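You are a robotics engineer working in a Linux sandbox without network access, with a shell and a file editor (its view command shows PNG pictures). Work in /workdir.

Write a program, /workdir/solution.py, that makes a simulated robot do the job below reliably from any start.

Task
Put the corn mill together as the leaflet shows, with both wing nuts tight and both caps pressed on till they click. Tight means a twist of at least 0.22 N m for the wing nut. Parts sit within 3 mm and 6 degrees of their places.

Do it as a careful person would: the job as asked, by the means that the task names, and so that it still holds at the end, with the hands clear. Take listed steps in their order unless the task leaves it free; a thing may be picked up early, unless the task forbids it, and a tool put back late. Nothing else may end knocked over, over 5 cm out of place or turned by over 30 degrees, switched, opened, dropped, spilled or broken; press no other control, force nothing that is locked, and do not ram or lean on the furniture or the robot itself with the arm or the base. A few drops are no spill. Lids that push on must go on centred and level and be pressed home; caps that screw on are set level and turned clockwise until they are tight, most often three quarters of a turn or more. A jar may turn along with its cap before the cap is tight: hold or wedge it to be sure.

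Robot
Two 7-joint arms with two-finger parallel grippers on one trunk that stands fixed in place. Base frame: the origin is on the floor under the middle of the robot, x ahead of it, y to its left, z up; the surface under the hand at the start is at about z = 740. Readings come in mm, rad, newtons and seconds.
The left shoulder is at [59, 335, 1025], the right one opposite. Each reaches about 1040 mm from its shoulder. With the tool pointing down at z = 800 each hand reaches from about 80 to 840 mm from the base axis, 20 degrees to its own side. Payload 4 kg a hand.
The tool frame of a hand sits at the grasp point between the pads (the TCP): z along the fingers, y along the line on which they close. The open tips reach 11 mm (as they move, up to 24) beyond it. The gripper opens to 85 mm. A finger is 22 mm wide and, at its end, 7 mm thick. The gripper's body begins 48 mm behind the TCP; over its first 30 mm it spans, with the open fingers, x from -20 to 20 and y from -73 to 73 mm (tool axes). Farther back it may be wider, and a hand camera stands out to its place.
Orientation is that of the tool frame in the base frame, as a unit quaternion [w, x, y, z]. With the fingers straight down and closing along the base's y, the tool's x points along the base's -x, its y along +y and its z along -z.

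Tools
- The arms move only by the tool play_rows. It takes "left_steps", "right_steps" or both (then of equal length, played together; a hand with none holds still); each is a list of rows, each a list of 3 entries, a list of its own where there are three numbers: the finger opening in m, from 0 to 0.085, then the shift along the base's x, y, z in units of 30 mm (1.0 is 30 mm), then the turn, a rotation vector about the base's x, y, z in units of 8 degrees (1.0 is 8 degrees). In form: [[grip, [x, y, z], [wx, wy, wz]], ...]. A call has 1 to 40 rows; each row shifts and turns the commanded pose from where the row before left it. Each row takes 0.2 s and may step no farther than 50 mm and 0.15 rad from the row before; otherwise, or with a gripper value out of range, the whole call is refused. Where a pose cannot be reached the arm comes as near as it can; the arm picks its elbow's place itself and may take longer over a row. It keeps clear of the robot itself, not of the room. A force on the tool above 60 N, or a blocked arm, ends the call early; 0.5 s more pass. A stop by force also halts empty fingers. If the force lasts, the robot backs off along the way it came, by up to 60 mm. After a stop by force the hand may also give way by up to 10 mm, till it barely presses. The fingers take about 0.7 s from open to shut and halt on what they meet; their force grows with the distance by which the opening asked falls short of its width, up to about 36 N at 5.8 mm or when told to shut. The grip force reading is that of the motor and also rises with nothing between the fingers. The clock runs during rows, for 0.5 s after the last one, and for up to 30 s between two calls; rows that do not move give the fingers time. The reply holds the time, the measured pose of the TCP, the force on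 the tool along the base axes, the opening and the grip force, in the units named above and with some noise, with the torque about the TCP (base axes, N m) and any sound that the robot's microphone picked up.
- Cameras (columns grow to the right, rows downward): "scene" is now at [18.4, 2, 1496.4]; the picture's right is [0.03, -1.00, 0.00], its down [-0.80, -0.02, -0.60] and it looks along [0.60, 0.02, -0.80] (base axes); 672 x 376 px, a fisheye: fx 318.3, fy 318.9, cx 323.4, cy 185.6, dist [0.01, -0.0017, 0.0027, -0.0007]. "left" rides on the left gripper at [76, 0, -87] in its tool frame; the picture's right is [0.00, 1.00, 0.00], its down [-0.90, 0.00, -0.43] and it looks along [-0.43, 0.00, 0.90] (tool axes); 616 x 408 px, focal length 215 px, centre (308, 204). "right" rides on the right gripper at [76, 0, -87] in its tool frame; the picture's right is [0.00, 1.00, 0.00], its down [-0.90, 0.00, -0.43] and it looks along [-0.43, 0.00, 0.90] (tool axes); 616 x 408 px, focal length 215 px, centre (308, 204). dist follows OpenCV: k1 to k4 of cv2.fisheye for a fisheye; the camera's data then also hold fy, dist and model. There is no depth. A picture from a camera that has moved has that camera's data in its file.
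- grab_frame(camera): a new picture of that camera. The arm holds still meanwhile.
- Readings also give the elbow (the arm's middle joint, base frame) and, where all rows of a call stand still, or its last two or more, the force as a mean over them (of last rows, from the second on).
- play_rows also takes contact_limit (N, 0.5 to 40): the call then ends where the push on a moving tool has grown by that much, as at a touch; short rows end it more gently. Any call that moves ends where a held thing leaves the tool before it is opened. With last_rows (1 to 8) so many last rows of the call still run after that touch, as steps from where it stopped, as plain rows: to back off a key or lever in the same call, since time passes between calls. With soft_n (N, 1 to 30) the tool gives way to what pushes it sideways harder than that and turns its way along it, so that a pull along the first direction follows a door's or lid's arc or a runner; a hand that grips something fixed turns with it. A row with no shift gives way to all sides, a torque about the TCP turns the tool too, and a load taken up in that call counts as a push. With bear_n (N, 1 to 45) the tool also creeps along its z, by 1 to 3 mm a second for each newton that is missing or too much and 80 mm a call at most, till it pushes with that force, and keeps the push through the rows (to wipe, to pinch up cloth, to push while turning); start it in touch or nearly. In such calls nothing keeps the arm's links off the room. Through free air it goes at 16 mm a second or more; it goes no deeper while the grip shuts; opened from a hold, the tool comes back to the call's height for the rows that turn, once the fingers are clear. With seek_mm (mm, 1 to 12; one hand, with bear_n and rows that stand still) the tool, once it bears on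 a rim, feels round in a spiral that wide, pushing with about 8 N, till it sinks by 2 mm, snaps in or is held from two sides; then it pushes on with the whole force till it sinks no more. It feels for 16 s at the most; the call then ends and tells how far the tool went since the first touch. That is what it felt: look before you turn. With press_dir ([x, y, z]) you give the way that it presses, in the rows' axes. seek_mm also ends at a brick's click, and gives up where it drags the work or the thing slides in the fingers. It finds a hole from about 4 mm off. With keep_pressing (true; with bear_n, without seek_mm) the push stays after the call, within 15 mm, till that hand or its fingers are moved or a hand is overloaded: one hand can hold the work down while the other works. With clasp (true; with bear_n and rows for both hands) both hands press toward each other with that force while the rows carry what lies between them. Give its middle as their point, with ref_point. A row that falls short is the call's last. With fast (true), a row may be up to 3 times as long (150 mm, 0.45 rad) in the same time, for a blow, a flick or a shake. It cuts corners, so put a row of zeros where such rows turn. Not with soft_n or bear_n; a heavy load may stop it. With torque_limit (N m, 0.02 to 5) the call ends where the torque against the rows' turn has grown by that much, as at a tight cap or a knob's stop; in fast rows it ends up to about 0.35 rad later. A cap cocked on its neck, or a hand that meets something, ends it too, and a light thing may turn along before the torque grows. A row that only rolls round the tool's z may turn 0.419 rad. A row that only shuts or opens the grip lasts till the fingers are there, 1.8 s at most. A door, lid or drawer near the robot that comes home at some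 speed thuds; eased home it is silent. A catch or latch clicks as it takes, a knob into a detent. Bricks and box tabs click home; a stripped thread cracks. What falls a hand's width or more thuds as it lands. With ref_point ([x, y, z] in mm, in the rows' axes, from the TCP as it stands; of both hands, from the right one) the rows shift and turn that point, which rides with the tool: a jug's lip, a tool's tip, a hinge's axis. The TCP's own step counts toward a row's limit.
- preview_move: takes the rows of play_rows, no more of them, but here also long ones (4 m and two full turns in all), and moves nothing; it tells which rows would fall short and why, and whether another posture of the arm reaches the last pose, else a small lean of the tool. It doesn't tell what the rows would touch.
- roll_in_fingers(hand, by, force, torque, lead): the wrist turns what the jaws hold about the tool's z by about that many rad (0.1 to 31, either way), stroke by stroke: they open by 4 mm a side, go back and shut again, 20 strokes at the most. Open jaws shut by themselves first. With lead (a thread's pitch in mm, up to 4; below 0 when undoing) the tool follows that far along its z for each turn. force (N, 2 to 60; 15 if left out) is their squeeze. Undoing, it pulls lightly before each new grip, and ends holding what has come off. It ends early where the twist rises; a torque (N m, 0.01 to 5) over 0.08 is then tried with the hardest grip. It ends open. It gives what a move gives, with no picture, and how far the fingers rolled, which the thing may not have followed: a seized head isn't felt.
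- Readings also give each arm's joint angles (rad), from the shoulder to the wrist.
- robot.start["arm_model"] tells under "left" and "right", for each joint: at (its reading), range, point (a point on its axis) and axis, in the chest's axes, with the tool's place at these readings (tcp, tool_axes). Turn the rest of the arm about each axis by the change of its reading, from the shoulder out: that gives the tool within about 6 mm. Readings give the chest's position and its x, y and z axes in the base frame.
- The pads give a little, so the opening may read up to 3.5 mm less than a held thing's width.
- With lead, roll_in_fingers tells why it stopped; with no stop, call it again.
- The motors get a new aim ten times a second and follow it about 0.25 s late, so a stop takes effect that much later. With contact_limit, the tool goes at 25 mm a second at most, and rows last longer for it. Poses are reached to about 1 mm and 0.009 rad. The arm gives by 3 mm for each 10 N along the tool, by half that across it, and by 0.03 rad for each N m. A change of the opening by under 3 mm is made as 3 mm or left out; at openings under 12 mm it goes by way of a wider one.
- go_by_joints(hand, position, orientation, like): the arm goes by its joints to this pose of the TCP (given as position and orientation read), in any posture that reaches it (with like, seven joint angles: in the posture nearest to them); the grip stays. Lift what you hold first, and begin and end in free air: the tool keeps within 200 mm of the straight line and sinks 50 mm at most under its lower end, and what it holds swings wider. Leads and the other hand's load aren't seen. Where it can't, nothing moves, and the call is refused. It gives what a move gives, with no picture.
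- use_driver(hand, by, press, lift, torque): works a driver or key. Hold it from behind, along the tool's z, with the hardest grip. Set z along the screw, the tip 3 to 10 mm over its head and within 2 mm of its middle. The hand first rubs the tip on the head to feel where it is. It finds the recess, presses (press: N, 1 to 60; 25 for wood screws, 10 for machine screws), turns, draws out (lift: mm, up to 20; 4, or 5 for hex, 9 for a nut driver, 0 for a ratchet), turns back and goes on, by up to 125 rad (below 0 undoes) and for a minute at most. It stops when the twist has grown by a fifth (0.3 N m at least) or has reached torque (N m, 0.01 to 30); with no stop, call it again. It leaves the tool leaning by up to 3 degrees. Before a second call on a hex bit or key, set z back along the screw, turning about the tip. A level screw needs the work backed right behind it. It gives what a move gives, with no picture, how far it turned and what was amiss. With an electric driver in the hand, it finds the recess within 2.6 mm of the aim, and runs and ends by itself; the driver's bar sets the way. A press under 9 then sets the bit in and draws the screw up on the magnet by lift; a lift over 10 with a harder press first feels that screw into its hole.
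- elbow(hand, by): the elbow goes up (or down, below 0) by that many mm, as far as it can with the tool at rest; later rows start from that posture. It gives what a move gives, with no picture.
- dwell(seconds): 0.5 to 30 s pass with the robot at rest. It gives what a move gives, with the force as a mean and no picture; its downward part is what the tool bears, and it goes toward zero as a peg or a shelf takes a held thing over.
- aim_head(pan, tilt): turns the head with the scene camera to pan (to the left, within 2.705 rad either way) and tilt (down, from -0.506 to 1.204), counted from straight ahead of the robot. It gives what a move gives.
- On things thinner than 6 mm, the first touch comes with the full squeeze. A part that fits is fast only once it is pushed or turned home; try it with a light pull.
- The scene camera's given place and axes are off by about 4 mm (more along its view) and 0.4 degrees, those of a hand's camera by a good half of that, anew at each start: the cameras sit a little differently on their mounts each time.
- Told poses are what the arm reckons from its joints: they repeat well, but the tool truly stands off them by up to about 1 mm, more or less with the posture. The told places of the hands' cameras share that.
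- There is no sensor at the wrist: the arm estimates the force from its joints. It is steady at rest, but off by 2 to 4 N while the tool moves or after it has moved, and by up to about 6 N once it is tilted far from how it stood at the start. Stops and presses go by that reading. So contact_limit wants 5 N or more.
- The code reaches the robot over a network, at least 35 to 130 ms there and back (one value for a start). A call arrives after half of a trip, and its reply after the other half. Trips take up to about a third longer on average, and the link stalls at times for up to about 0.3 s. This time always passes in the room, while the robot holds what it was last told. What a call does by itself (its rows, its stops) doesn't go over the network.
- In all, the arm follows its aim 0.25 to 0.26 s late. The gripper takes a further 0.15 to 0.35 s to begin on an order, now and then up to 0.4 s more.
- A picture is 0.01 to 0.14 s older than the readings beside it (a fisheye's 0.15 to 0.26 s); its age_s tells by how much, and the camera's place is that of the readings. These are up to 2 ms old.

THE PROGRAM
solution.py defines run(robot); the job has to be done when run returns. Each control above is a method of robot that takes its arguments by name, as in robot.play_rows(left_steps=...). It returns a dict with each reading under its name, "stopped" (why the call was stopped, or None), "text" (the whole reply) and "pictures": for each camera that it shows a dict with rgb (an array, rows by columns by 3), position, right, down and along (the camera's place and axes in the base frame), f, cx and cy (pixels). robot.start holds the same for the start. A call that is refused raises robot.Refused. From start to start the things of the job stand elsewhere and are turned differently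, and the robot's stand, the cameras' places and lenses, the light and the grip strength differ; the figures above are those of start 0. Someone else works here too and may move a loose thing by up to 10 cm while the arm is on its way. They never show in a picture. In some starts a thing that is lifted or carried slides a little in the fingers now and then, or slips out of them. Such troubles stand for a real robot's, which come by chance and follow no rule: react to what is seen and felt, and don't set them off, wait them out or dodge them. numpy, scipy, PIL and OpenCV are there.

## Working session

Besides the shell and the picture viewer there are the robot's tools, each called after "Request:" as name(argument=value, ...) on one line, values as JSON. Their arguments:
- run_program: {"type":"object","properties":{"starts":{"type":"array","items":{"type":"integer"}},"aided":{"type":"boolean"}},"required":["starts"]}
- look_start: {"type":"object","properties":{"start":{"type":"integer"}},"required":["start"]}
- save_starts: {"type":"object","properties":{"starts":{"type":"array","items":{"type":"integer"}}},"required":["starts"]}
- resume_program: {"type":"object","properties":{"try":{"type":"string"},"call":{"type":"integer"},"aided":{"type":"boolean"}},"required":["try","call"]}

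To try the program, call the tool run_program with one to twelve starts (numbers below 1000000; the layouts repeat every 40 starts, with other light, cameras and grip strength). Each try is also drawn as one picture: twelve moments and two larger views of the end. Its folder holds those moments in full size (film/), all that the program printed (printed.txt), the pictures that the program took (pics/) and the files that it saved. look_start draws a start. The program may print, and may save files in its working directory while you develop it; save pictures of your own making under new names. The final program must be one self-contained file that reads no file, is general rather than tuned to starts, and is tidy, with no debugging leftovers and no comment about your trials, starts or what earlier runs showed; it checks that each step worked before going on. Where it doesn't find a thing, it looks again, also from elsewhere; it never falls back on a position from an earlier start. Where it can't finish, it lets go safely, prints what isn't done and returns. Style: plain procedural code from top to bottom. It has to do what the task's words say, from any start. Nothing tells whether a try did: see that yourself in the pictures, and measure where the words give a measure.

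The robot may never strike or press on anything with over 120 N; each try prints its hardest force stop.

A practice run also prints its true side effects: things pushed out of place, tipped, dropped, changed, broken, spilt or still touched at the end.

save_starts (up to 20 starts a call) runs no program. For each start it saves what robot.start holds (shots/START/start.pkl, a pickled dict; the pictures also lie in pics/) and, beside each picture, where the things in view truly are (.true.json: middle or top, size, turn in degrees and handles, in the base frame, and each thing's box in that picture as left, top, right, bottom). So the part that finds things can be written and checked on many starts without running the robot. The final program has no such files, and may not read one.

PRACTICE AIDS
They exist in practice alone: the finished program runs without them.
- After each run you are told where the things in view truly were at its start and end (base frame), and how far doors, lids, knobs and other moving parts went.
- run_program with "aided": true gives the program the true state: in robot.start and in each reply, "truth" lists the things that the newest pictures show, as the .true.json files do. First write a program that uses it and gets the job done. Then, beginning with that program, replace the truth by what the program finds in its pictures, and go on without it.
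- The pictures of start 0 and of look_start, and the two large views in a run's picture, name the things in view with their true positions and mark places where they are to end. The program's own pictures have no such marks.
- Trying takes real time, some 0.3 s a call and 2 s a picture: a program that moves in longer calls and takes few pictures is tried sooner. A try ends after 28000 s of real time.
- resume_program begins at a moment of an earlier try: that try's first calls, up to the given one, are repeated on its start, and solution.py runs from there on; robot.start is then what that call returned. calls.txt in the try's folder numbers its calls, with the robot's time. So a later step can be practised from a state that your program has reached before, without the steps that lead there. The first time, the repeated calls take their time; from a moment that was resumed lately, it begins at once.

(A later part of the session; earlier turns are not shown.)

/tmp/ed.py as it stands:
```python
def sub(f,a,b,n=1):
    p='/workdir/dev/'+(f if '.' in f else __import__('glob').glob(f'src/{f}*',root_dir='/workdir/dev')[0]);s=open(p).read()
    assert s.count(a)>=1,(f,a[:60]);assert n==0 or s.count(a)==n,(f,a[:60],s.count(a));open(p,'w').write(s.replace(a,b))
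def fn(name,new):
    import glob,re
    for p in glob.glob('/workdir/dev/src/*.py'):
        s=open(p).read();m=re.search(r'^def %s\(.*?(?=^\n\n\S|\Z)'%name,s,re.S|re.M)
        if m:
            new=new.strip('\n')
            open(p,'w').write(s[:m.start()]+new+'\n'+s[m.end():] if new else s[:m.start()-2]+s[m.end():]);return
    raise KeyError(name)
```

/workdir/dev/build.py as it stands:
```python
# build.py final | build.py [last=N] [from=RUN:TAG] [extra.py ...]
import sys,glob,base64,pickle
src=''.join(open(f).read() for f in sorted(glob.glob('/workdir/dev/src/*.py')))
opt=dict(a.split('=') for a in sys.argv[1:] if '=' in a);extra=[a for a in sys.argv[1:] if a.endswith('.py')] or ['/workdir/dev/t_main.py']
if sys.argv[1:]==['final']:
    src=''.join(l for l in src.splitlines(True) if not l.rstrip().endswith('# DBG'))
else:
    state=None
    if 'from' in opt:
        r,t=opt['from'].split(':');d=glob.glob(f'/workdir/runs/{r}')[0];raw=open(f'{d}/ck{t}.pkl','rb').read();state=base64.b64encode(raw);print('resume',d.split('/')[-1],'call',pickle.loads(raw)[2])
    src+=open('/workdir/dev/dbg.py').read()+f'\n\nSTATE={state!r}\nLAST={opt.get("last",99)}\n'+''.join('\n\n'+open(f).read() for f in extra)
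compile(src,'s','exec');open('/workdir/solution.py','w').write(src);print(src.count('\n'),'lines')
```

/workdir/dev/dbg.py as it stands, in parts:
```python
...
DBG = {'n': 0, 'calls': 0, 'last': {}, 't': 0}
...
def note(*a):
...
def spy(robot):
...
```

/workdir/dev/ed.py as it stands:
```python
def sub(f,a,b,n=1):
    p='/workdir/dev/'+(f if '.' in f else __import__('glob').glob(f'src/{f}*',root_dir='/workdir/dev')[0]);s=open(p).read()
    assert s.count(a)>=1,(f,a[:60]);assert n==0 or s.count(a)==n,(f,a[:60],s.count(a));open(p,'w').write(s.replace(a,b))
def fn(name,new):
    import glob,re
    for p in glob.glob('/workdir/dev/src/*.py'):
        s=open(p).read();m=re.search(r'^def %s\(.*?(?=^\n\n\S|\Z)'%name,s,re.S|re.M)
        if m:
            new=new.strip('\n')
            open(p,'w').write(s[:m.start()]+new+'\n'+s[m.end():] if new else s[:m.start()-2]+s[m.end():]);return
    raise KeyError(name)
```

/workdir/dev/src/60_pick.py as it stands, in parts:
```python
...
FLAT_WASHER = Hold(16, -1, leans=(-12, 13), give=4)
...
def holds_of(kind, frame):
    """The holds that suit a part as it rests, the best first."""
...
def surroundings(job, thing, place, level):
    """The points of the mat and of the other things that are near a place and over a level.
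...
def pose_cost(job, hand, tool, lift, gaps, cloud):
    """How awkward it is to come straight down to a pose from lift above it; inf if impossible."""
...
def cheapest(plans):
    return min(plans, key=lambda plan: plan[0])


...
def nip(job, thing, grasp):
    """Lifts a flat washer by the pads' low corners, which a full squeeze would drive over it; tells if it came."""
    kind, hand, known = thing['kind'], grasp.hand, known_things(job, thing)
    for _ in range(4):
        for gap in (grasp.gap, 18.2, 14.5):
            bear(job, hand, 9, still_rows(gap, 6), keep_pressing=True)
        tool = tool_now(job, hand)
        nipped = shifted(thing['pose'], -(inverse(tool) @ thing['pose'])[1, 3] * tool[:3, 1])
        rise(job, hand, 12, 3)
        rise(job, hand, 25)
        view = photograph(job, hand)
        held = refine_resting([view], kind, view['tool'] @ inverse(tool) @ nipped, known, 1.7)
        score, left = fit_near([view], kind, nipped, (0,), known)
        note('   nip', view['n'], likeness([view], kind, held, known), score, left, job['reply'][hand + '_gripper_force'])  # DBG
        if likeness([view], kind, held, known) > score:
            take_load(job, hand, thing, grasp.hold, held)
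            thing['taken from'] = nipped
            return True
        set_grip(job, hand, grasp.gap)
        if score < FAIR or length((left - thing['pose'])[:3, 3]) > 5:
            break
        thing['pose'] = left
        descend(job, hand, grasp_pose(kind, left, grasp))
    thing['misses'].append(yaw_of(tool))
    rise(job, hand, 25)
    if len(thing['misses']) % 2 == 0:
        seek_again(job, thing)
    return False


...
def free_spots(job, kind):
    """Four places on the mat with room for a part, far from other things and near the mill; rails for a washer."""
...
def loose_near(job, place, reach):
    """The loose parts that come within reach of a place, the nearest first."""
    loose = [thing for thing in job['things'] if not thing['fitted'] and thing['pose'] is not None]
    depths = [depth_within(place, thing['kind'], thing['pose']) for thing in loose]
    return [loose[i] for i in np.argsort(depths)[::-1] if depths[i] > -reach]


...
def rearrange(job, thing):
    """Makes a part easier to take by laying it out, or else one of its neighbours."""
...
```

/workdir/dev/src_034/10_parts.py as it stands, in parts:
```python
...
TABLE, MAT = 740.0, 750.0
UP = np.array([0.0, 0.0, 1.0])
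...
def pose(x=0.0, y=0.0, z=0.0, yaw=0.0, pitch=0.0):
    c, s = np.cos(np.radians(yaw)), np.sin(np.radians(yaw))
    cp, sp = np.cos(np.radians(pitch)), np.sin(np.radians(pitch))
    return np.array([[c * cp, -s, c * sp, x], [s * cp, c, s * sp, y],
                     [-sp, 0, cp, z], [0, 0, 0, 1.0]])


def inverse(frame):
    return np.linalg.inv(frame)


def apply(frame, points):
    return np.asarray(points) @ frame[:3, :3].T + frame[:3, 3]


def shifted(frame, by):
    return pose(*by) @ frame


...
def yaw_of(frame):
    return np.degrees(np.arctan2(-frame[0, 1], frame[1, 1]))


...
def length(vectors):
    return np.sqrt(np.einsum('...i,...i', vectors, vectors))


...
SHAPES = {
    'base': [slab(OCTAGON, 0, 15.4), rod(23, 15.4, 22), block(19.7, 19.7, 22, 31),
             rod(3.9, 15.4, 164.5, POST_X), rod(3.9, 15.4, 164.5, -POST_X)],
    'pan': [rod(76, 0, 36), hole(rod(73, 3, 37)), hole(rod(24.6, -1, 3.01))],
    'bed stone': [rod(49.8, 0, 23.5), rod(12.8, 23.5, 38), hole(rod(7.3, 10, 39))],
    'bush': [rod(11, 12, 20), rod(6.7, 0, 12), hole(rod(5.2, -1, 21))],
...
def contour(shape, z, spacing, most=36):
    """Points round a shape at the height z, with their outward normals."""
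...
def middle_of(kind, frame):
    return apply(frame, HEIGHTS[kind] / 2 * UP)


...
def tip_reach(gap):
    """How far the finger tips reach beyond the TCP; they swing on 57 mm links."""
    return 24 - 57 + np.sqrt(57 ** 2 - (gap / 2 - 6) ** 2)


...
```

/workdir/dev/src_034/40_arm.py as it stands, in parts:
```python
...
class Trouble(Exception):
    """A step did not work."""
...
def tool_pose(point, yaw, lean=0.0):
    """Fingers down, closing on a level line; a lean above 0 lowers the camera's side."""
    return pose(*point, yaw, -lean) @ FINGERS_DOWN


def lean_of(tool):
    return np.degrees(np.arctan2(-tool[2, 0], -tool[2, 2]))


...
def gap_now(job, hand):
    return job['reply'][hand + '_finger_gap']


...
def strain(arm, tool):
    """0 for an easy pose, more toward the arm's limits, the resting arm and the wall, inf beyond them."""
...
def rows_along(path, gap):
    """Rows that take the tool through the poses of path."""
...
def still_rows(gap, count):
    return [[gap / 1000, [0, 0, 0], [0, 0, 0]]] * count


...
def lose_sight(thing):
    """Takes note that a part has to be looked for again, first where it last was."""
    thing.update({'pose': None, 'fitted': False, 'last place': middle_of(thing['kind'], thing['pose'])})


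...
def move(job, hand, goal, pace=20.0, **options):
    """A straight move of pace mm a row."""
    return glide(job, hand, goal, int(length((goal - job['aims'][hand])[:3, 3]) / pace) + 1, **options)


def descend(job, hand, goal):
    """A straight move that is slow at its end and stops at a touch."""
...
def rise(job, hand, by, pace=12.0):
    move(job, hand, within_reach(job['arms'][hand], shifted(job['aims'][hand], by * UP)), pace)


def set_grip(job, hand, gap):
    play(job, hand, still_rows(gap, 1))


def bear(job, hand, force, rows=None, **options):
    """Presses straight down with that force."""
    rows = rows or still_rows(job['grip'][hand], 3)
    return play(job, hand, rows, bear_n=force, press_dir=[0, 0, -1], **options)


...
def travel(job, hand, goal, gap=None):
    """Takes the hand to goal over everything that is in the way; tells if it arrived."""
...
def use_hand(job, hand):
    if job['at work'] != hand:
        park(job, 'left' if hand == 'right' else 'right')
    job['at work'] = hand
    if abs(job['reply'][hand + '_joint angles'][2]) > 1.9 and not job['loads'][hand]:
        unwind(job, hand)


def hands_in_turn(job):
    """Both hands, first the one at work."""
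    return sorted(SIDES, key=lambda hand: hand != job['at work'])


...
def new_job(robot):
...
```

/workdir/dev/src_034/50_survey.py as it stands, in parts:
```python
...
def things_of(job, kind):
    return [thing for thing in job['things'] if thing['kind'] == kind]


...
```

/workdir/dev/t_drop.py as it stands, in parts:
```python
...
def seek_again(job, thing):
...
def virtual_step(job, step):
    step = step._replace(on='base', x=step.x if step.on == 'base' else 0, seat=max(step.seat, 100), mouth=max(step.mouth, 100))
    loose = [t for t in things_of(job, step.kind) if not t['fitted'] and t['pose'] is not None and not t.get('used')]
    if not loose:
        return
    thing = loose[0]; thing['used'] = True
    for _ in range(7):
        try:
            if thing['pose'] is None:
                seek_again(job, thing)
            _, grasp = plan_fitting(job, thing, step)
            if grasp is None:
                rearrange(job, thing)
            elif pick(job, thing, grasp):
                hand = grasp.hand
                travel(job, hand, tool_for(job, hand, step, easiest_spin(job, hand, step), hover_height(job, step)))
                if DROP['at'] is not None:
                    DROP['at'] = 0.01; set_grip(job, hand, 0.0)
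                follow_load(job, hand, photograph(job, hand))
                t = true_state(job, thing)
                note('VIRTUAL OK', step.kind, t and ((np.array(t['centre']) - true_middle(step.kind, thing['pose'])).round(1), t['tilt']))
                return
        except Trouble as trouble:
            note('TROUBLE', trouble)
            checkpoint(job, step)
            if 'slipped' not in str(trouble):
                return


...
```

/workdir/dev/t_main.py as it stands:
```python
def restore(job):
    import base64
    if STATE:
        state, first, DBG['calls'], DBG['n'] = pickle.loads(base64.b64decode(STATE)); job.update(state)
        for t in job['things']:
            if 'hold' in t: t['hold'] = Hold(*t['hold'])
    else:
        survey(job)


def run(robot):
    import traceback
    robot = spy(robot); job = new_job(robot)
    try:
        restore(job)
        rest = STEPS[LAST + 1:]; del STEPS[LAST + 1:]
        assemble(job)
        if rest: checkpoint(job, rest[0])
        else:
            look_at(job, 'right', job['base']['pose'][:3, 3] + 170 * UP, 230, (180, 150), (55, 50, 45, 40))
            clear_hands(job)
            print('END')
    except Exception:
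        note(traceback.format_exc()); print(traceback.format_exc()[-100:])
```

View /tmp/m.png

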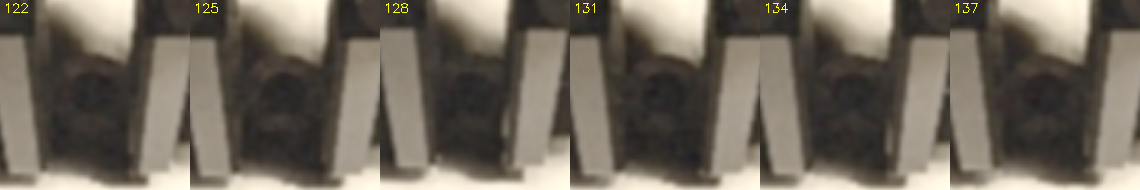

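```bash
cd /workdir/dev; export OMP_NUM_THREADS=1; cat > src/65_washer.py <<'E'


# ---------------------------------------------------------------- getting a flat washer up

def tips_on(point, yaw, lean):
    """The pose that has the low edge of the shut finger tips on a point."""
    return tool_pose(point, yaw, lean) @ pose(x=-11 * np.sign(lean), z=-tip_reach(0))


def easiest_touch(job, thing, points, yaws, leans, gap):
    """The cost, hand, yaw and lean with which the finger tips get to all the points most easily."""
    cloud, best = surroundings(job, thing, points[len(points) // 2], points[0][2] + 1), (np.inf, None, 0, 0)
    for hand, lean, yaw in itertools.product(hands_in_turn(job), leans, yaws):
        cost = 0.0
        for point in points:
            if cost < best[0]:
                cost = max(cost, abs(lean) / 15 + pose_cost(job, hand, tips_on(point, yaw, lean), 40, [gap], cloud))
        best = cheapest([best, (cost, hand, yaw, lean)])
    return best


def plan_sliding(job, thing):
    """The cost, and a point of the mat's edge with its normal, for sliding a washer there; the touches for that."""
    place, best = thing['pose'][:3, 3] * [1, 1, 0] + MAT * UP, (np.inf, None, None, None, None)
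    points, normals = contour(SHAPES['mat'][0], 0, 14, 70)
    edges = zip(apply(job['mat'], points), normals @ job['mat'][:3, :3].T)
    for point, outward in sorted(edges, key=lambda edge: length(edge[0] - place)):
        cost, along = length(point - place) / 25, np.degrees(np.arctan2(outward[0], -outward[1]))
        if cost < min(best[0] - 1, 13):
            way = np.linspace(place, point - 6 * outward, int(2 * cost) + 2)
            sliding = easiest_touch(job, thing, way, along + np.arange(0, 360, 45), (0, 25, -25), 2)
            taking = easiest_touch(job, thing, [point], (along, along + 180), (0, 10, -10), 40)
            best = cheapest([best, (cost + sliding[0] + taking[0], point, outward, sliding[1:], taking[1:])])
    return best


def touch_down(job, point, hand, yaw, lean, gap):
    use_hand(job, hand)
    if not travel(job, hand, tips_on(point + 25 * UP, yaw, lean), gap):
        raise Trouble('the hand does not get to the washer')
    descend(job, hand, tips_on(point, yaw, lean))


def tip_over_edge(job, point, outward, hand, yaw, lean):
    """One finger pushes the washer over the mat's edge, where it stands up; the other meets it there."""
    touch_down(job, point + outward - 1.5 * UP, hand, yaw, lean, 42)
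    note('   at edge', photograph(job, hand)['n'])  # DBG
    for gap in (42, 30, 24, 20, 16, 12):
        bear(job, hand, 5, still_rows(gap, 4), keep_pressing=True)
    note('   tipped', photograph(job, hand)['n'])  # DBG
    rise(job, hand, 2.5)
    set_grip(job, hand, 0.0)
    rise(job, hand, 40, 6)
    note('   clamped', gap_now(job, hand), photograph(job, hand)['n'])  # DBG


def topple_on_rail(job, thing, hand):
    """Stands the washer that hangs from the finger tips on a rail, and pushes it over along that."""
    along = yaw_of(job['mat'])
    ways = [(max(strain(job['arms'][hand], tips_on(spot + up * UP, yaw, lean_of(job['aims'][hand]))) for up in (0, 50))
             + length(spot - thing['pose'][:3, 3]) / 100 + len(loose_near(job, spot, 50)), spot, yaw)
            for spot in free_spots(job, 'washer') for yaw in (along, along + 180)]
    _, spot, yaw = cheapest(ways)
    touch_down(job, spot + 11 * UP, hand, yaw, lean_of(job['aims'][hand]).round(-1), 0.0)
    note('   on rail', photograph(job, hand)['n'])  # DBG
    set_grip(job, hand, 13)
    rise(job, hand, 10, 1)
    rise(job, hand, 30)
    note('   toppled', photograph(job, hand)['n'])  # DBG
    thing['pose'] = pose(*spot)


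def slide_and_raise(job, thing):
    """Gets a washer that lies flat on the mat on to a rail, by way of the mat's edge; tells if there is a way to."""
    cost, point, outward, sliding, taking = plan_sliding(job, thing)
    note('   slide', cost, point, sliding, taking)  # DBG
    if cost == np.inf:
        return False
    hand, place = sliding[0], thing['pose'][:3, 3] * [1, 1, 0] + MAT * UP
    touch_down(job, place + UP, *sliding, 0.0)
    bear(job, hand, 6, keep_pressing=True)
    way = point - 6 * outward - place
    path = [shifted(job['aims'][hand], way * share) for share in np.linspace(0, 1, min(int(length(way) / 5), 38) + 2)]
    bear(job, hand, 6, rows_along(path, 0.0))
    rise(job, hand, 30, 6)
    thing['pose'] = shifted(thing['pose'], way)
    note('   slid to', thing['pose'], photograph(job, hand)['n'])  # DBG
    tip_over_edge(job, point, outward, *taking)
    topple_on_rail(job, thing, taking[0])
    return True
E
cat > t_x.py <<'E'
plain_photo = photograph
def photograph(job, hand):
    v = plain_photo(job, hand)
    t = min((t for t in DBG['last']['truth'] if t['name'] == 'washer'), key=lambda t: length(np.array(t['centre']) - apply(v['tool'], 24 * UP)), default=None)
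    DBG['w'] = t
    note('TRUE', v['n'], t and (apply(inverse(job['mat']), t['centre']).round(), t['tilt']), 'tips', apply(inverse(job['mat']) @ v['tool'], 24 * UP).round(1))
    return v


def run(robot):
    robot = spy(robot); job = new_job(robot); restore(job)
    thing = [t for t in things_of(job, 'washer') if t['pose'] is None][0]
    thing['pose'] = pose(321.5, -29, MAT)
    slide_and_raise(job, thing)
E
python3 build.py from=035_start84:11_2 t_main.py t_x.py
```

```text
resume 035_start84 call 354
2863 lines
```

Request:
resume_program(try="035_start84", call=354, aided=true)

```text
start 84: the program ran to its end; ended at 871 s after 31 calls; force stops 0; side effects: none; picture: runs/037_start84/film.png
truly, at the start (base frame, mm): corn mill base middle [463.0, 149.0, 832.0], turned -87.0 degrees; masa pan middle [477.0, 553.0, 768.0], turned -90.0 degrees; furrowed bed stone middle [467.0, 337.0, 769.0], turned 88.0 degrees; bronze bush middle [349.0, 228.0, 760.0], turned -87.0 degrees; bronze bush middle [351.0, 178.0, 760.0], turned -87.0 degrees; steel spindle middle [522.0, -18.0, 822.0], turned -87.0 degrees; runner stone middle [247.0, 471.0, 769.0], turned -169.0 degrees; feed worm middle [354.0, 123.0, 765.0], turned -87.0 degrees; corn hopper middle [291.0, 331.0, 780.0], turned 60.0 degrees; spacer tube middle [525.0, -78.0, 811.0], turned -87.0 degrees; spacer tube middle [528.0, -133.0, 811.0], turned -87.0 degrees; bridge bar middle [294.0, 120.0, 762.0], turned -87.0 degrees; washer middle [303.0, -60.0, 758.0], turned -87.0 degrees; washer middle [306.0, -109.0, 758.0], turned -87.0 degrees; crank arm middle [446.0, -105.0, 788.0], turned -87.0 degrees; wooden crank grip middle [591.0, -180.0, 762.0], turned -48.0 degrees
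truly, at the end (base frame, mm): corn mill base middle [463.0, 149.0, 832.0], turned -87.0 degrees; masa pan middle [463.0, 148.0, 784.0], turned -120.0 degrees; furrowed bed stone middle [463.0, 149.0, 793.0], turned 1.0 degrees; runner stone middle [463.0, 149.0, 817.0], turned -176.0 degrees; feed worm middle [463.0, 150.0, 852.0], turned -71.0 degrees; corn hopper middle [463.0, 148.0, 852.0], turned 59.0 degrees; spacer tube middle [458.0, 247.0, 827.0], turned -74.0 degrees; spacer tube middle [469.0, 51.0, 827.0], turned -11.0 degrees; bridge bar middle [463.0, 150.0, 893.0], turned -87.0 degrees; washer middle [297.0, 49.0, 764.0], turned 93.0 degrees; washer middle [306.0, -109.0, 758.0], turned -87.0 degrees; crank arm middle [446.0, -105.0, 788.0], turned -87.0 degrees; wooden crank grip middle [591.0, -180.0, 762.0], turned -48.0 degrees; wing nut middle [523.0, -238.0, 760.0], turned 8.0 degrees; wing nut middle [391.0, -251.0, 760.0], turned -142.0 degrees; black spindle cap middle [271.0, -105.0, 758.0], turned 123.0 degrees
```

```bash
cd /workdir/dev; ./lg | cut -c1-130 | grep -v -E "like=|^   (at|tip|on|top)"
```

```text
   slide 4.76 [253.69 -20.84 750. ] (left 92.89 0) (left 92.89 0)
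    #361 838 l bear=6 keep=True [321.4 -28.5 775.1] yaw 93.1 F [ 0.3 -0.6 6. ] Tz 0.01 gap 0 | 
    #362 841.2 l bear=6 [259.7 -19.5 775.2] yaw 93.1 F [ 3.1 -0.3 5.9] Tz -0.02 gap 0 | 
TRUE 121 ([ 159. -206. 1.] 180) tips [ 157. -212.4 29. ]
   slid to <259.7 -20.5 750.0> 121
TRUE 122 ([ 159. -206. 1.] 180) tips [ 158.4 -219.1 -2. ]
    #368 848.5 l bear=5 keep=True [252.1 -20.9 771.9] yaw 92.6 F [ 0.9 -0.4 4.9] Tz 0.06 gap 42.5 | 
    #369 850.3 l bear=5 keep=True [253.1 -21. 773.3] yaw 92.6 F [ 1.2 -0.8 6. ] Tz -0.03 gap 30.4 | 
    #370 852.1 l bear=5 keep=True [252.8 -20.6 773.6] yaw 92.8 F [2.1 2.3 6.1] Tz -0.01 gap 23.8 | 
    #371 853.5 l bear=5 keep=True [252.7 -20.9 773.8] yaw 92.8 F [1.7 1.4 5.2] Tz 0.05 gap 19.9 | 
    #372 854.9 l bear=5 keep=True [253.1 -20.7 773.9] yaw 92.8 F [1.7 0.1 5.4] Tz 0 gap 16 | 
    #373 857.3 l bear=5 keep=True [251.7 -20.8 773.9] yaw 92.8 F [-0.5 1.1 5.7] Tz 0.02 gap 12.9 | 
TRUE 123 ([ 158. -220. -3.] 117) tips [ 158.3 -219.4 -0.1]
TRUE 124 ([ 159. -219. 37.] 95) tips [ 158. -218.8 41.4]
   clamped 1.6 124
TRUE 125 ([ 91. -171. 14.] 94) tips [ 89.8 -169.9 19.1]
TRUE 126 ([ 91. -171. 14.] 90) tips [ 89.5 -170.3 57.5]
```

```bash
cd /workdir/dev; export OMP_NUM_THREADS=1; python3 - <<'E'
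from ed import *
fn('tip_over_edge', '''
def drag(job, thing, way, hand, yaw, lean):
    """Draws a washer along under the shut finger tips, and sees where it has got to."""
    touch_down(job, middle_of('washer', thing['pose']), hand, yaw, lean, 0.0)
    bear(job, hand, 6, keep_pressing=True)
    path = [shifted(job['aims'][hand], way * share) for share in np.linspace(0, 1, int(length(way) / 5) + 2)]
    bear(job, hand, 6, rows_along(path, 0.0))
    rise(job, hand, 30, 6)
    thing['pose'] = shifted(thing['pose'], way)
    lose_sight(thing)
    seek_again(job, thing)


def take_at_edge(job, point, outward, hand, yaw, lean):
    """One finger tips the washer over the mat's edge and the other meets its face there; tells if they have it."""
    touch_down(job, point + outward - 1.5 * UP, hand, yaw, lean, 50)
    for gap in (50, 32, 24, 20, 16, 12):
        bear(job, hand, 5, still_rows(gap, 4), keep_pressing=True)
    rise(job, hand, 2.5)
    set_grip(job, hand, 0.0)
    rise(job, hand, 40, 6)
    note('   clamped', gap_now(job, hand), photograph(job, hand)['n'])  # DBG
    return gap_now(job, hand) > 0.7
''')
fn('topple_on_rail', '''
def topple_on_rail(job, thing, hand, lean):
    """Stands the washer that hangs from the finger tips on a rail, and pushes it over along that."""
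    _, spot, yaw = cheapest([(easiest_touch(job, thing, [spot + 11 * UP], [hand], [yaw], [lean], 40)[0]
                              + length(spot - thing['pose'][:3, 3]) / 100, spot, yaw)
                             for spot in free_spots(job, 'washer') for yaw in yaw_of(job['mat']) + np.array([0, 180])])
    along = pose(yaw=yaw)[:3, 1]
    touch_down(job, spot + 11 * UP - 8 * along, hand, yaw, lean, 0.0)
    set_grip(job, hand, 16)
    move(job, hand, shifted(job['aims'][hand], 13 * along), 1.5)
    rise(job, hand, 40)
    thing['pose'] = pose(*spot)
    note('   toppled', photograph(job, hand)['n'])  # DBG
''')
fn('slide_and_raise', '''
def raise_washer(job, thing):
    """Takes a washer that lies flat on the mat a stage on its way to the edge and a rail; tells if there is a way."""
    cost, point, outward, sliding, taking = plan_sliding(job, thing)
    note('   slide', cost, point, sliding, taking)  # DBG
    if cost == np.inf or not free_spots(job, 'washer'):
        return False
    way = (point - thing['pose'][:3, 3]) * [1, 1, 0]
    if way @ outward > 13 or length(way) > 20:
        way -= 4 * outward
        drag(job, thing, way * min(1, 70 / length(way)), *sliding)
        return True
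    hand, _, lean = taking
    if take_at_edge(job, point - way + (way @ outward) * outward, outward, *taking):
        topple_on_rail(job, thing, hand, lean)
    lose_sight(thing)
    return True
''')
sub('65', "def easiest_touch(job, thing, points, yaws, leans, gap):", "def easiest_touch(job, thing, points, hands, yaws, leans, gap):")
sub('65', "itertools.product(hands_in_turn(job), leans, yaws)", "itertools.product(hands, leans, yaws)")
sub('65', "easiest_touch(job, thing, way, along + np", "easiest_touch(job, thing, way, hands, along + np")
sub('65', "[point], (along, along + 180), (0, 10, -10), 40)", "[point], hands, (along, along + 180), (0, 10, -10), 50)")
sub('65', "    edges = zip(apply(job['mat'], points), normals @ job['mat'][:3, :3].T)\n", "    edges, hands = zip(apply(job['mat'], points), normals @ job['mat'][:3, :3].T), hands_in_turn(job)\n")
sub('90', '''        if grasp is None:
            rearrange(job, thing)
''', '''        if grasp is None:
            flat = holds_of(step.kind, thing['pose']) == [FLAT_WASHER] and abs(thing['pose'][2, 3] - MAT) < 3
            if not (flat and raise_washer(job, thing)):
                rearrange(job, thing)
''')
sub('60', "        for gap in (grasp.gap, 18.2, 14.5):\n", "        set_grip(job, hand, 24)\n        for gap in (24, 18.2, 14.5):\n")
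E
cp -r src src_037
W=175 ./st 035_start95 11 900 | grep -E "DROP|RESULT|TROUB|shove|closer|limit|nip|missed|STOP.*F \[-?[0-9]{2}" | head -24; ./st 035_start90 14 100 | grep -E "TROUB|travel|tight|sight" | head -6; W=120 ./st 035_start98 18 200 | grep -E "sight|missed" | tail -7
```

```text
DROP washer 4 [ 34.46 -74.46 196.2 ] view 93
TROUBLE the washer slipped out of the fingers 94
      closer [101, 102, 103] 1.354 <303.0 71.6 750.0> 0.4678 <306.5 70.6 767.5 yaw 135.5 tilt 37.0>
      closer [107, 108] 0.5909 <728.1 -48.4 740.0> 0.5909 <728.1 -48.4 740.0 yaw 0.0 tilt 0.0>
      closer [112, 113, 114] 0.3436 <407.6 69.4 750.0> 0.3436 <407.6 69.4 750.0 yaw 0.0 tilt 0.0>
      closer [118, 119, 120] 0.4991 <586.1 -69.7 750.0> 0.6561 <583.4 -65.2 770.8 yaw -127.4 tilt 8.7>
      closer [121, 122] 0.5893 <737.4 14.8 740.0> 0.5893 <737.4 14.8 740.0 yaw 0.0 tilt 0.0>
RESULT washer WRONG [-14. -78. 1.] tilt 180 views 31
   nip 128 0.3266 0.4412 <579.1 -70.9 770.8 yaw -127.4 tilt 8.7> 40.2
   nip 139 0.4962 0.6721 <567.5 -71.7 770.8 yaw -127.4 tilt 8.7> 40.3
      closer [143, 144, 145] 0.5024 <564.7 -62.6 750.0> 0.5982 <568.7 -62.5 767.1 yaw 96.6 tilt 29.8>
      closer [149, 150, 151] 0.2605 <407.1 -248.0 750.0> 0.4739 <412.8 -242.8 751.0 yaw 1.9 tilt 12.2>
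      closer [152, 153, 154] 0.2417 <559.3 -217.4 750.0> 0.2417 <559.3 -217.4 750.0 yaw 0.0 tilt 0.0>
      closer [158, 159] 0.5837 <727.8 -48.3 740.0> 0.5837 <727.8 -48.3 740.0 yaw 0.0 tilt 0.0>
      closer [163, 164, 165] 1.078 <352.1 -156.5 757.0> 1.078 <352.1 -156.5 757.0 yaw 0.0 tilt 0.0>
RESULT washer good [ 242. -188. 8.] tilt 0 views 26
      closer [170, 171, 172] 0.474 <411.8 -242.0 750.0> 0.4849 <412.1 -242.5 750.7 yaw -3.7 tilt 12.7>
      closer [176, 177, 178] 0.1877 <389.3 74.1 750.0> 0.2275 <395.9 75.2 754.5 yaw 135.9 tilt 32.7>
      closer [179, 180, 181] 0.1938 <489.1 -218.4 750.0> 0.4182 <497.0 -230.9 752.8 yaw 88.3 tilt 31.8>
      closer [191, 192, 193] 0.3892 <461.7 -292.6 750.0> 0.523 <460.2 -299.8 756.2 yaw 9.8 tilt 35.3>
      closer [197, 198, 199] 0.4043 <287.6 83.2 750.0> 0.4557 <294.5 74.5 768.9 yaw 5.9 tilt 37.6>
      closer [203, 204] 0.5581 <727.9 -47.9 740.0> 0.5581 <727.9 -47.9 740.0 yaw 0.0 tilt 0.0>
      closer [208, 209, 210] 0.4605 <427.7 113.5 750.0> 0.4605 <427.7 113.5 750.0 yaw 0.0 tilt 0.0>
      closer [214, 215, 216] 0.3618 <472.6 207.0 750.0> 0.3544 <490.8 212.0 897.2 yaw 143.8 tilt 20.6>
   sight wing nut [186] 0.78 [0.37] <636.1 -310.0 748.3 yaw 75.1 tilt 91.8> [-0.09 0.14 0.2 ]
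   sight wing nut [186, 187] 0.81 [0.39 0.39] <635.8 -309.9 748.6 yaw 74.8 tilt 93.2> [-0.24 0.1 0.32]
   sight wing nut [189] 0.49 [0.23] <631.5 -318.8 748.6 yaw 82.0 tilt 93.2> [-4.33 -8.9 0.02]
   sight wing nut [189, 190] 0.67 [0.28 0.36] <631.5 -321.6 748.4 yaw 88.1 tilt 92.1> [ 0.05 -2.82 -0.16]
   sight wing nut [191] 0.6 [0.29] <631.5 -322.3 748.5 yaw 92.2 tilt 92.7> [-0.05 -0.67 0.08]
   sight wing nut [191, 192] 0.67 [0.28 0.36] <631.6 -322.1 748.3 yaw 90.6 tilt 92.1> [ 0.13 0.2 -0.2 ]
   sight blue cap [246] 1.2 [0.88] <514.8 -90.4 757.4 yaw 120.8 tilt 89.1> [-10.95 -6.68 -0.15]
   sight blue cap [247] 0.99 [0.72] <514.7 -90.0 757.5 yaw 120.9 tilt 89.7> [-0.09 0.41 0.08]
   sight blue cap [247, 248] 0.87 [0.73 0.54] <525.5 -83.6 757.4 yaw -59.6 tilt 89.1> [10.82 6.41 -0.07]
   sight blue cap [249] 1.19 [0.87] <514.0 -89.8 757.5 yaw 120.7 tilt 89.6> [-11.5 -6.13 0.04]
   sight blue cap [250] 0.96 [0.7] <515.0 -90.4 757.4 yaw 120.9 tilt 88.9> [ 0.95 -0.64 -0.07]
   sight blue cap [250, 251] 0.83 [0.7 0.51] <525.5 -83.8 757.8 yaw -58.7 tilt 90.8> [10.57 6.64 0.37]
   sight blue cap [252] 1.2 [0.88] <514.9 -90.5 757.5 yaw 120.8 tilt 88.7> [-10.59 -6.77 -0.24]
```

```bash
cd /workdir/dev; ls; wc -l src/*; cat build.py; cat ed.py; cat st lg
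```

```text
ba.py
bias.py
build.py
cases.py
cases027.pkl
core.py
cv.py
dbg.py
dims.py
drops.py
ed.py
kin.py
lg
lib0.py
meas.py
mont.py
slid.py
src
src_021
src_023
src_024
src_026
src_027
src_034
src_037
st
stats.py
t1.py
t10.py
t11.py
t12.py
t13.py
t14.py
t15.py
t16.py
t17.py
t18.py
t2.py
t3.py
t4.py
t5.py
t6.py
t7.py
t8.py
t9.py
t_drop.py
t_main.py
t_small.py
t_survey.py
t_x.py
things1.pkl
tr.py
tune.py
vw.py
zc.py
   312 src/10_parts.py
   216 src/20_fit.py
   297 src/30_find.py
   127 src/35_stray.py
   357 src/40_arm.py
   126 src/50_survey.py
    71 src/55_seek.py
   482 src/60_pick.py
    97 src/65_washer.py
   362 src/70_fit_on.py
   174 src/80_fasten.py
   138 src/90_job.py
  2759 total
# build.py final | build.py [last=N] [from=RUN:TAG] [extra.py ...]
import sys,glob,base64,pickle
src=''.join(open(f).read() for f in sorted(glob.glob('/workdir/dev/src/*.py')))
opt=dict(a.split('=') for a in sys.argv[1:] if '=' in a);extra=[a for a in sys.argv[1:] if a.endswith('.py')] or ['/workdir/dev/t_main.py']
if sys.argv[1:]==['final']:
    src=''.join(l for l in src.splitlines(True) if not l.rstrip().endswith('# DBG'))
else:
    state=None
    if 'from' in opt:
        r,t=opt['from'].split(':');d=glob.glob(f'/workdir/runs/{r}')[0];raw=open(f'{d}/ck{t}.pkl','rb').read();state=base64.b64encode(raw);print('resume',d.split('/')[-1],'call',pickle.loads(raw)[2])
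    src+=open('/workdir/dev/dbg.py').read()+f'\n\nSTATE={state!r}\nLAST={opt.get("last",99)}\n'+''.join('\n\n'+open(f).read() for f in extra)
compile(src,'s','exec');open('/workdir/solution.py','w').write(src);print(src.count('\n'),'lines')
def sub(f,a,b,n=1):
    p='/workdir/dev/'+(f if '.' in f else __import__('glob').glob(f'src/{f}*',root_dir='/workdir/dev')[0]);s=open(p).read()
    assert s.count(a)>=1,(f,a[:60]);assert n==0 or s.count(a)==n,(f,a[:60],s.count(a));open(p,'w').write(s.replace(a,b))
def fn(name,new):
    import glob,re
    for p in glob.glob('/workdir/dev/src/*.py'):
        s=open(p).read();m=re.search(r'^def %s\(.*?(?=^\n\n\S|\Z)'%name,s,re.S|re.M)
        if m:
            new=new.strip('\n')
            open(p,'w').write(s[:m.start()]+new+'\n'+s[m.end():] if new else s[:m.start()-2]+s[m.end():]);return
    raise KeyError(name)
#!/bin/bash
# st RUN STEP [lines] : log of one step
/workdir/dev/lg $1 | awk -v s=$2 '/^== step/{on=($3==s||$3==s"h")} on' | head -${3:-30} | cut -c1-${W:-150}
#!/bin/bash
# lg [run] : short log
d=${1:-$(ls -d /workdir/runs/* | tail -1)}; [ -d "$d" ] || d=$(ls -d /workdir/runs/*$1 | tail -1)
grep -v -E "^   try|^found" $d/log.txt | sed -E 's/; the commanded pose.*//; s/stopped in row ([0-9]+) \((left|right) hand\)/STOP\1/; s/the force on the tool changed by as much as was asked/force/; s/the (left|right) tool went since the first touch/went/; s/ tilt 0.0//; s/ yaw -?0.0>/>/' | grep -v -E "cont=[0-9]+ .*\| $" | cut -c1-230
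```

```bash
cd /workdir/dev; cat src/65_washer.py
```

```text
# ---------------------------------------------------------------- getting a flat washer up

def tips_on(point, yaw, lean):
    """The pose that has the low edge of the shut finger tips on a point."""
    return tool_pose(point, yaw, lean) @ pose(x=-11 * np.sign(lean), z=-tip_reach(0))


def easiest_touch(job, thing, points, hands, yaws, leans, gap):
    """The cost, hand, yaw and lean with which the finger tips get to all the points most easily."""
    cloud, best = surroundings(job, thing, points[len(points) // 2], points[0][2] + 1), (np.inf, None, 0, 0)
    for hand, lean, yaw in itertools.product(hands, leans, yaws):
        cost = 0.0
        for point in points:
            if cost < best[0]:
                cost = max(cost, abs(lean) / 15 + pose_cost(job, hand, tips_on(point, yaw, lean), 40, [gap], cloud))
        best = cheapest([best, (cost, hand, yaw, lean)])
    return best


def plan_sliding(job, thing):
    """The cost, and a point of the mat's edge with its normal, for sliding a washer there; the touches for that."""
    place, best = thing['pose'][:3, 3] * [1, 1, 0] + MAT * UP, (np.inf, None, None, None, None)
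    points, normals = contour(SHAPES['mat'][0], 0, 14, 70)
    edges, hands = zip(apply(job['mat'], points), normals @ job['mat'][:3, :3].T), hands_in_turn(job)
    for point, outward in sorted(edges, key=lambda edge: length(edge[0] - place)):
        cost, along = length(point - place) / 25, np.degrees(np.arctan2(outward[0], -outward[1]))
        if cost < min(best[0] - 1, 13):
            way = np.linspace(place, point - 6 * outward, int(2 * cost) + 2)
            sliding = easiest_touch(job, thing, way, hands, along + np.arange(0, 360, 45), (0, 25, -25), 2)
            taking = easiest_touch(job, thing, [point], hands, (along, along + 180), (0, 10, -10), 50)
            best = cheapest([best, (cost + sliding[0] + taking[0], point, outward, sliding[1:], taking[1:])])
    return best


def touch_down(job, point, hand, yaw, lean, gap):
    use_hand(job, hand)
    if not travel(job, hand, tips_on(point + 25 * UP, yaw, lean), gap):
        raise Trouble('the hand does not get to the washer')
    descend(job, hand, tips_on(point, yaw, lean))


def drag(job, thing, way, hand, yaw, lean):
    """Draws a washer along under the shut finger tips, and sees where it has got to."""
    touch_down(job, middle_of('washer', thing['pose']), hand, yaw, lean, 0.0)
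    bear(job, hand, 6, keep_pressing=True)
    path = [shifted(job['aims'][hand], way * share) for share in np.linspace(0, 1, int(length(way) / 5) + 2)]
    bear(job, hand, 6, rows_along(path, 0.0))
    rise(job, hand, 30, 6)
    thing['pose'] = shifted(thing['pose'], way)
    lose_sight(thing)
    seek_again(job, thing)


def take_at_edge(job, point, outward, hand, yaw, lean):
    """One finger tips the washer over the mat's edge and the other meets its face there; tells if they have it."""
    touch_down(job, point + outward - 1.5 * UP, hand, yaw, lean, 50)
    for gap in (50, 32, 24, 20, 16, 12):
        bear(job, hand, 5, still_rows(gap, 4), keep_pressing=True)
    rise(job, hand, 2.5)
    set_grip(job, hand, 0.0)
    rise(job, hand, 40, 6)
    note('   clamped', gap_now(job, hand), photograph(job, hand)['n'])  # DBG
    return gap_now(job, hand) > 0.7


def topple_on_rail(job, thing, hand, lean):
    """Stands the washer that hangs from the finger tips on a rail, and pushes it over along that."""
    _, spot, yaw = cheapest([(easiest_touch(job, thing, [spot + 11 * UP], [hand], [yaw], [lean], 40)[0]
                              + length(spot - thing['pose'][:3, 3]) / 100, spot, yaw)
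                             for spot in free_spots(job, 'washer') for yaw in yaw_of(job['mat']) + np.array([0, 180])])
    along = pose(yaw=yaw)[:3, 1]
    touch_down(job, spot + 11 * UP - 8 * along, hand, yaw, lean, 0.0)
    set_grip(job, hand, 16)
    move(job, hand, shifted(job['aims'][hand], 13 * along), 1.5)
    rise(job, hand, 40)
    thing['pose'] = pose(*spot)
    note('   toppled', photograph(job, hand)['n'])  # DBG


def raise_washer(job, thing):
    """Takes a washer that lies flat on the mat a stage on its way to the edge and a rail; tells if there is a way."""
    cost, point, outward, sliding, taking = plan_sliding(job, thing)
    note('   slide', cost, point, sliding, taking)  # DBG
    if cost == np.inf or not free_spots(job, 'washer'):
        return False
    way = (point - thing['pose'][:3, 3]) * [1, 1, 0]
    if way @ outward > 13 or length(way) > 20:
        way -= 4 * outward
        drag(job, thing, way * min(1, 70 / length(way)), *sliding)
        return True
    hand, _, lean = taking
    if take_at_edge(job, point - way + (way @ outward) * outward, outward, *taking):
        topple_on_rail(job, thing, hand, lean)
    lose_sight(thing)
    return True
```

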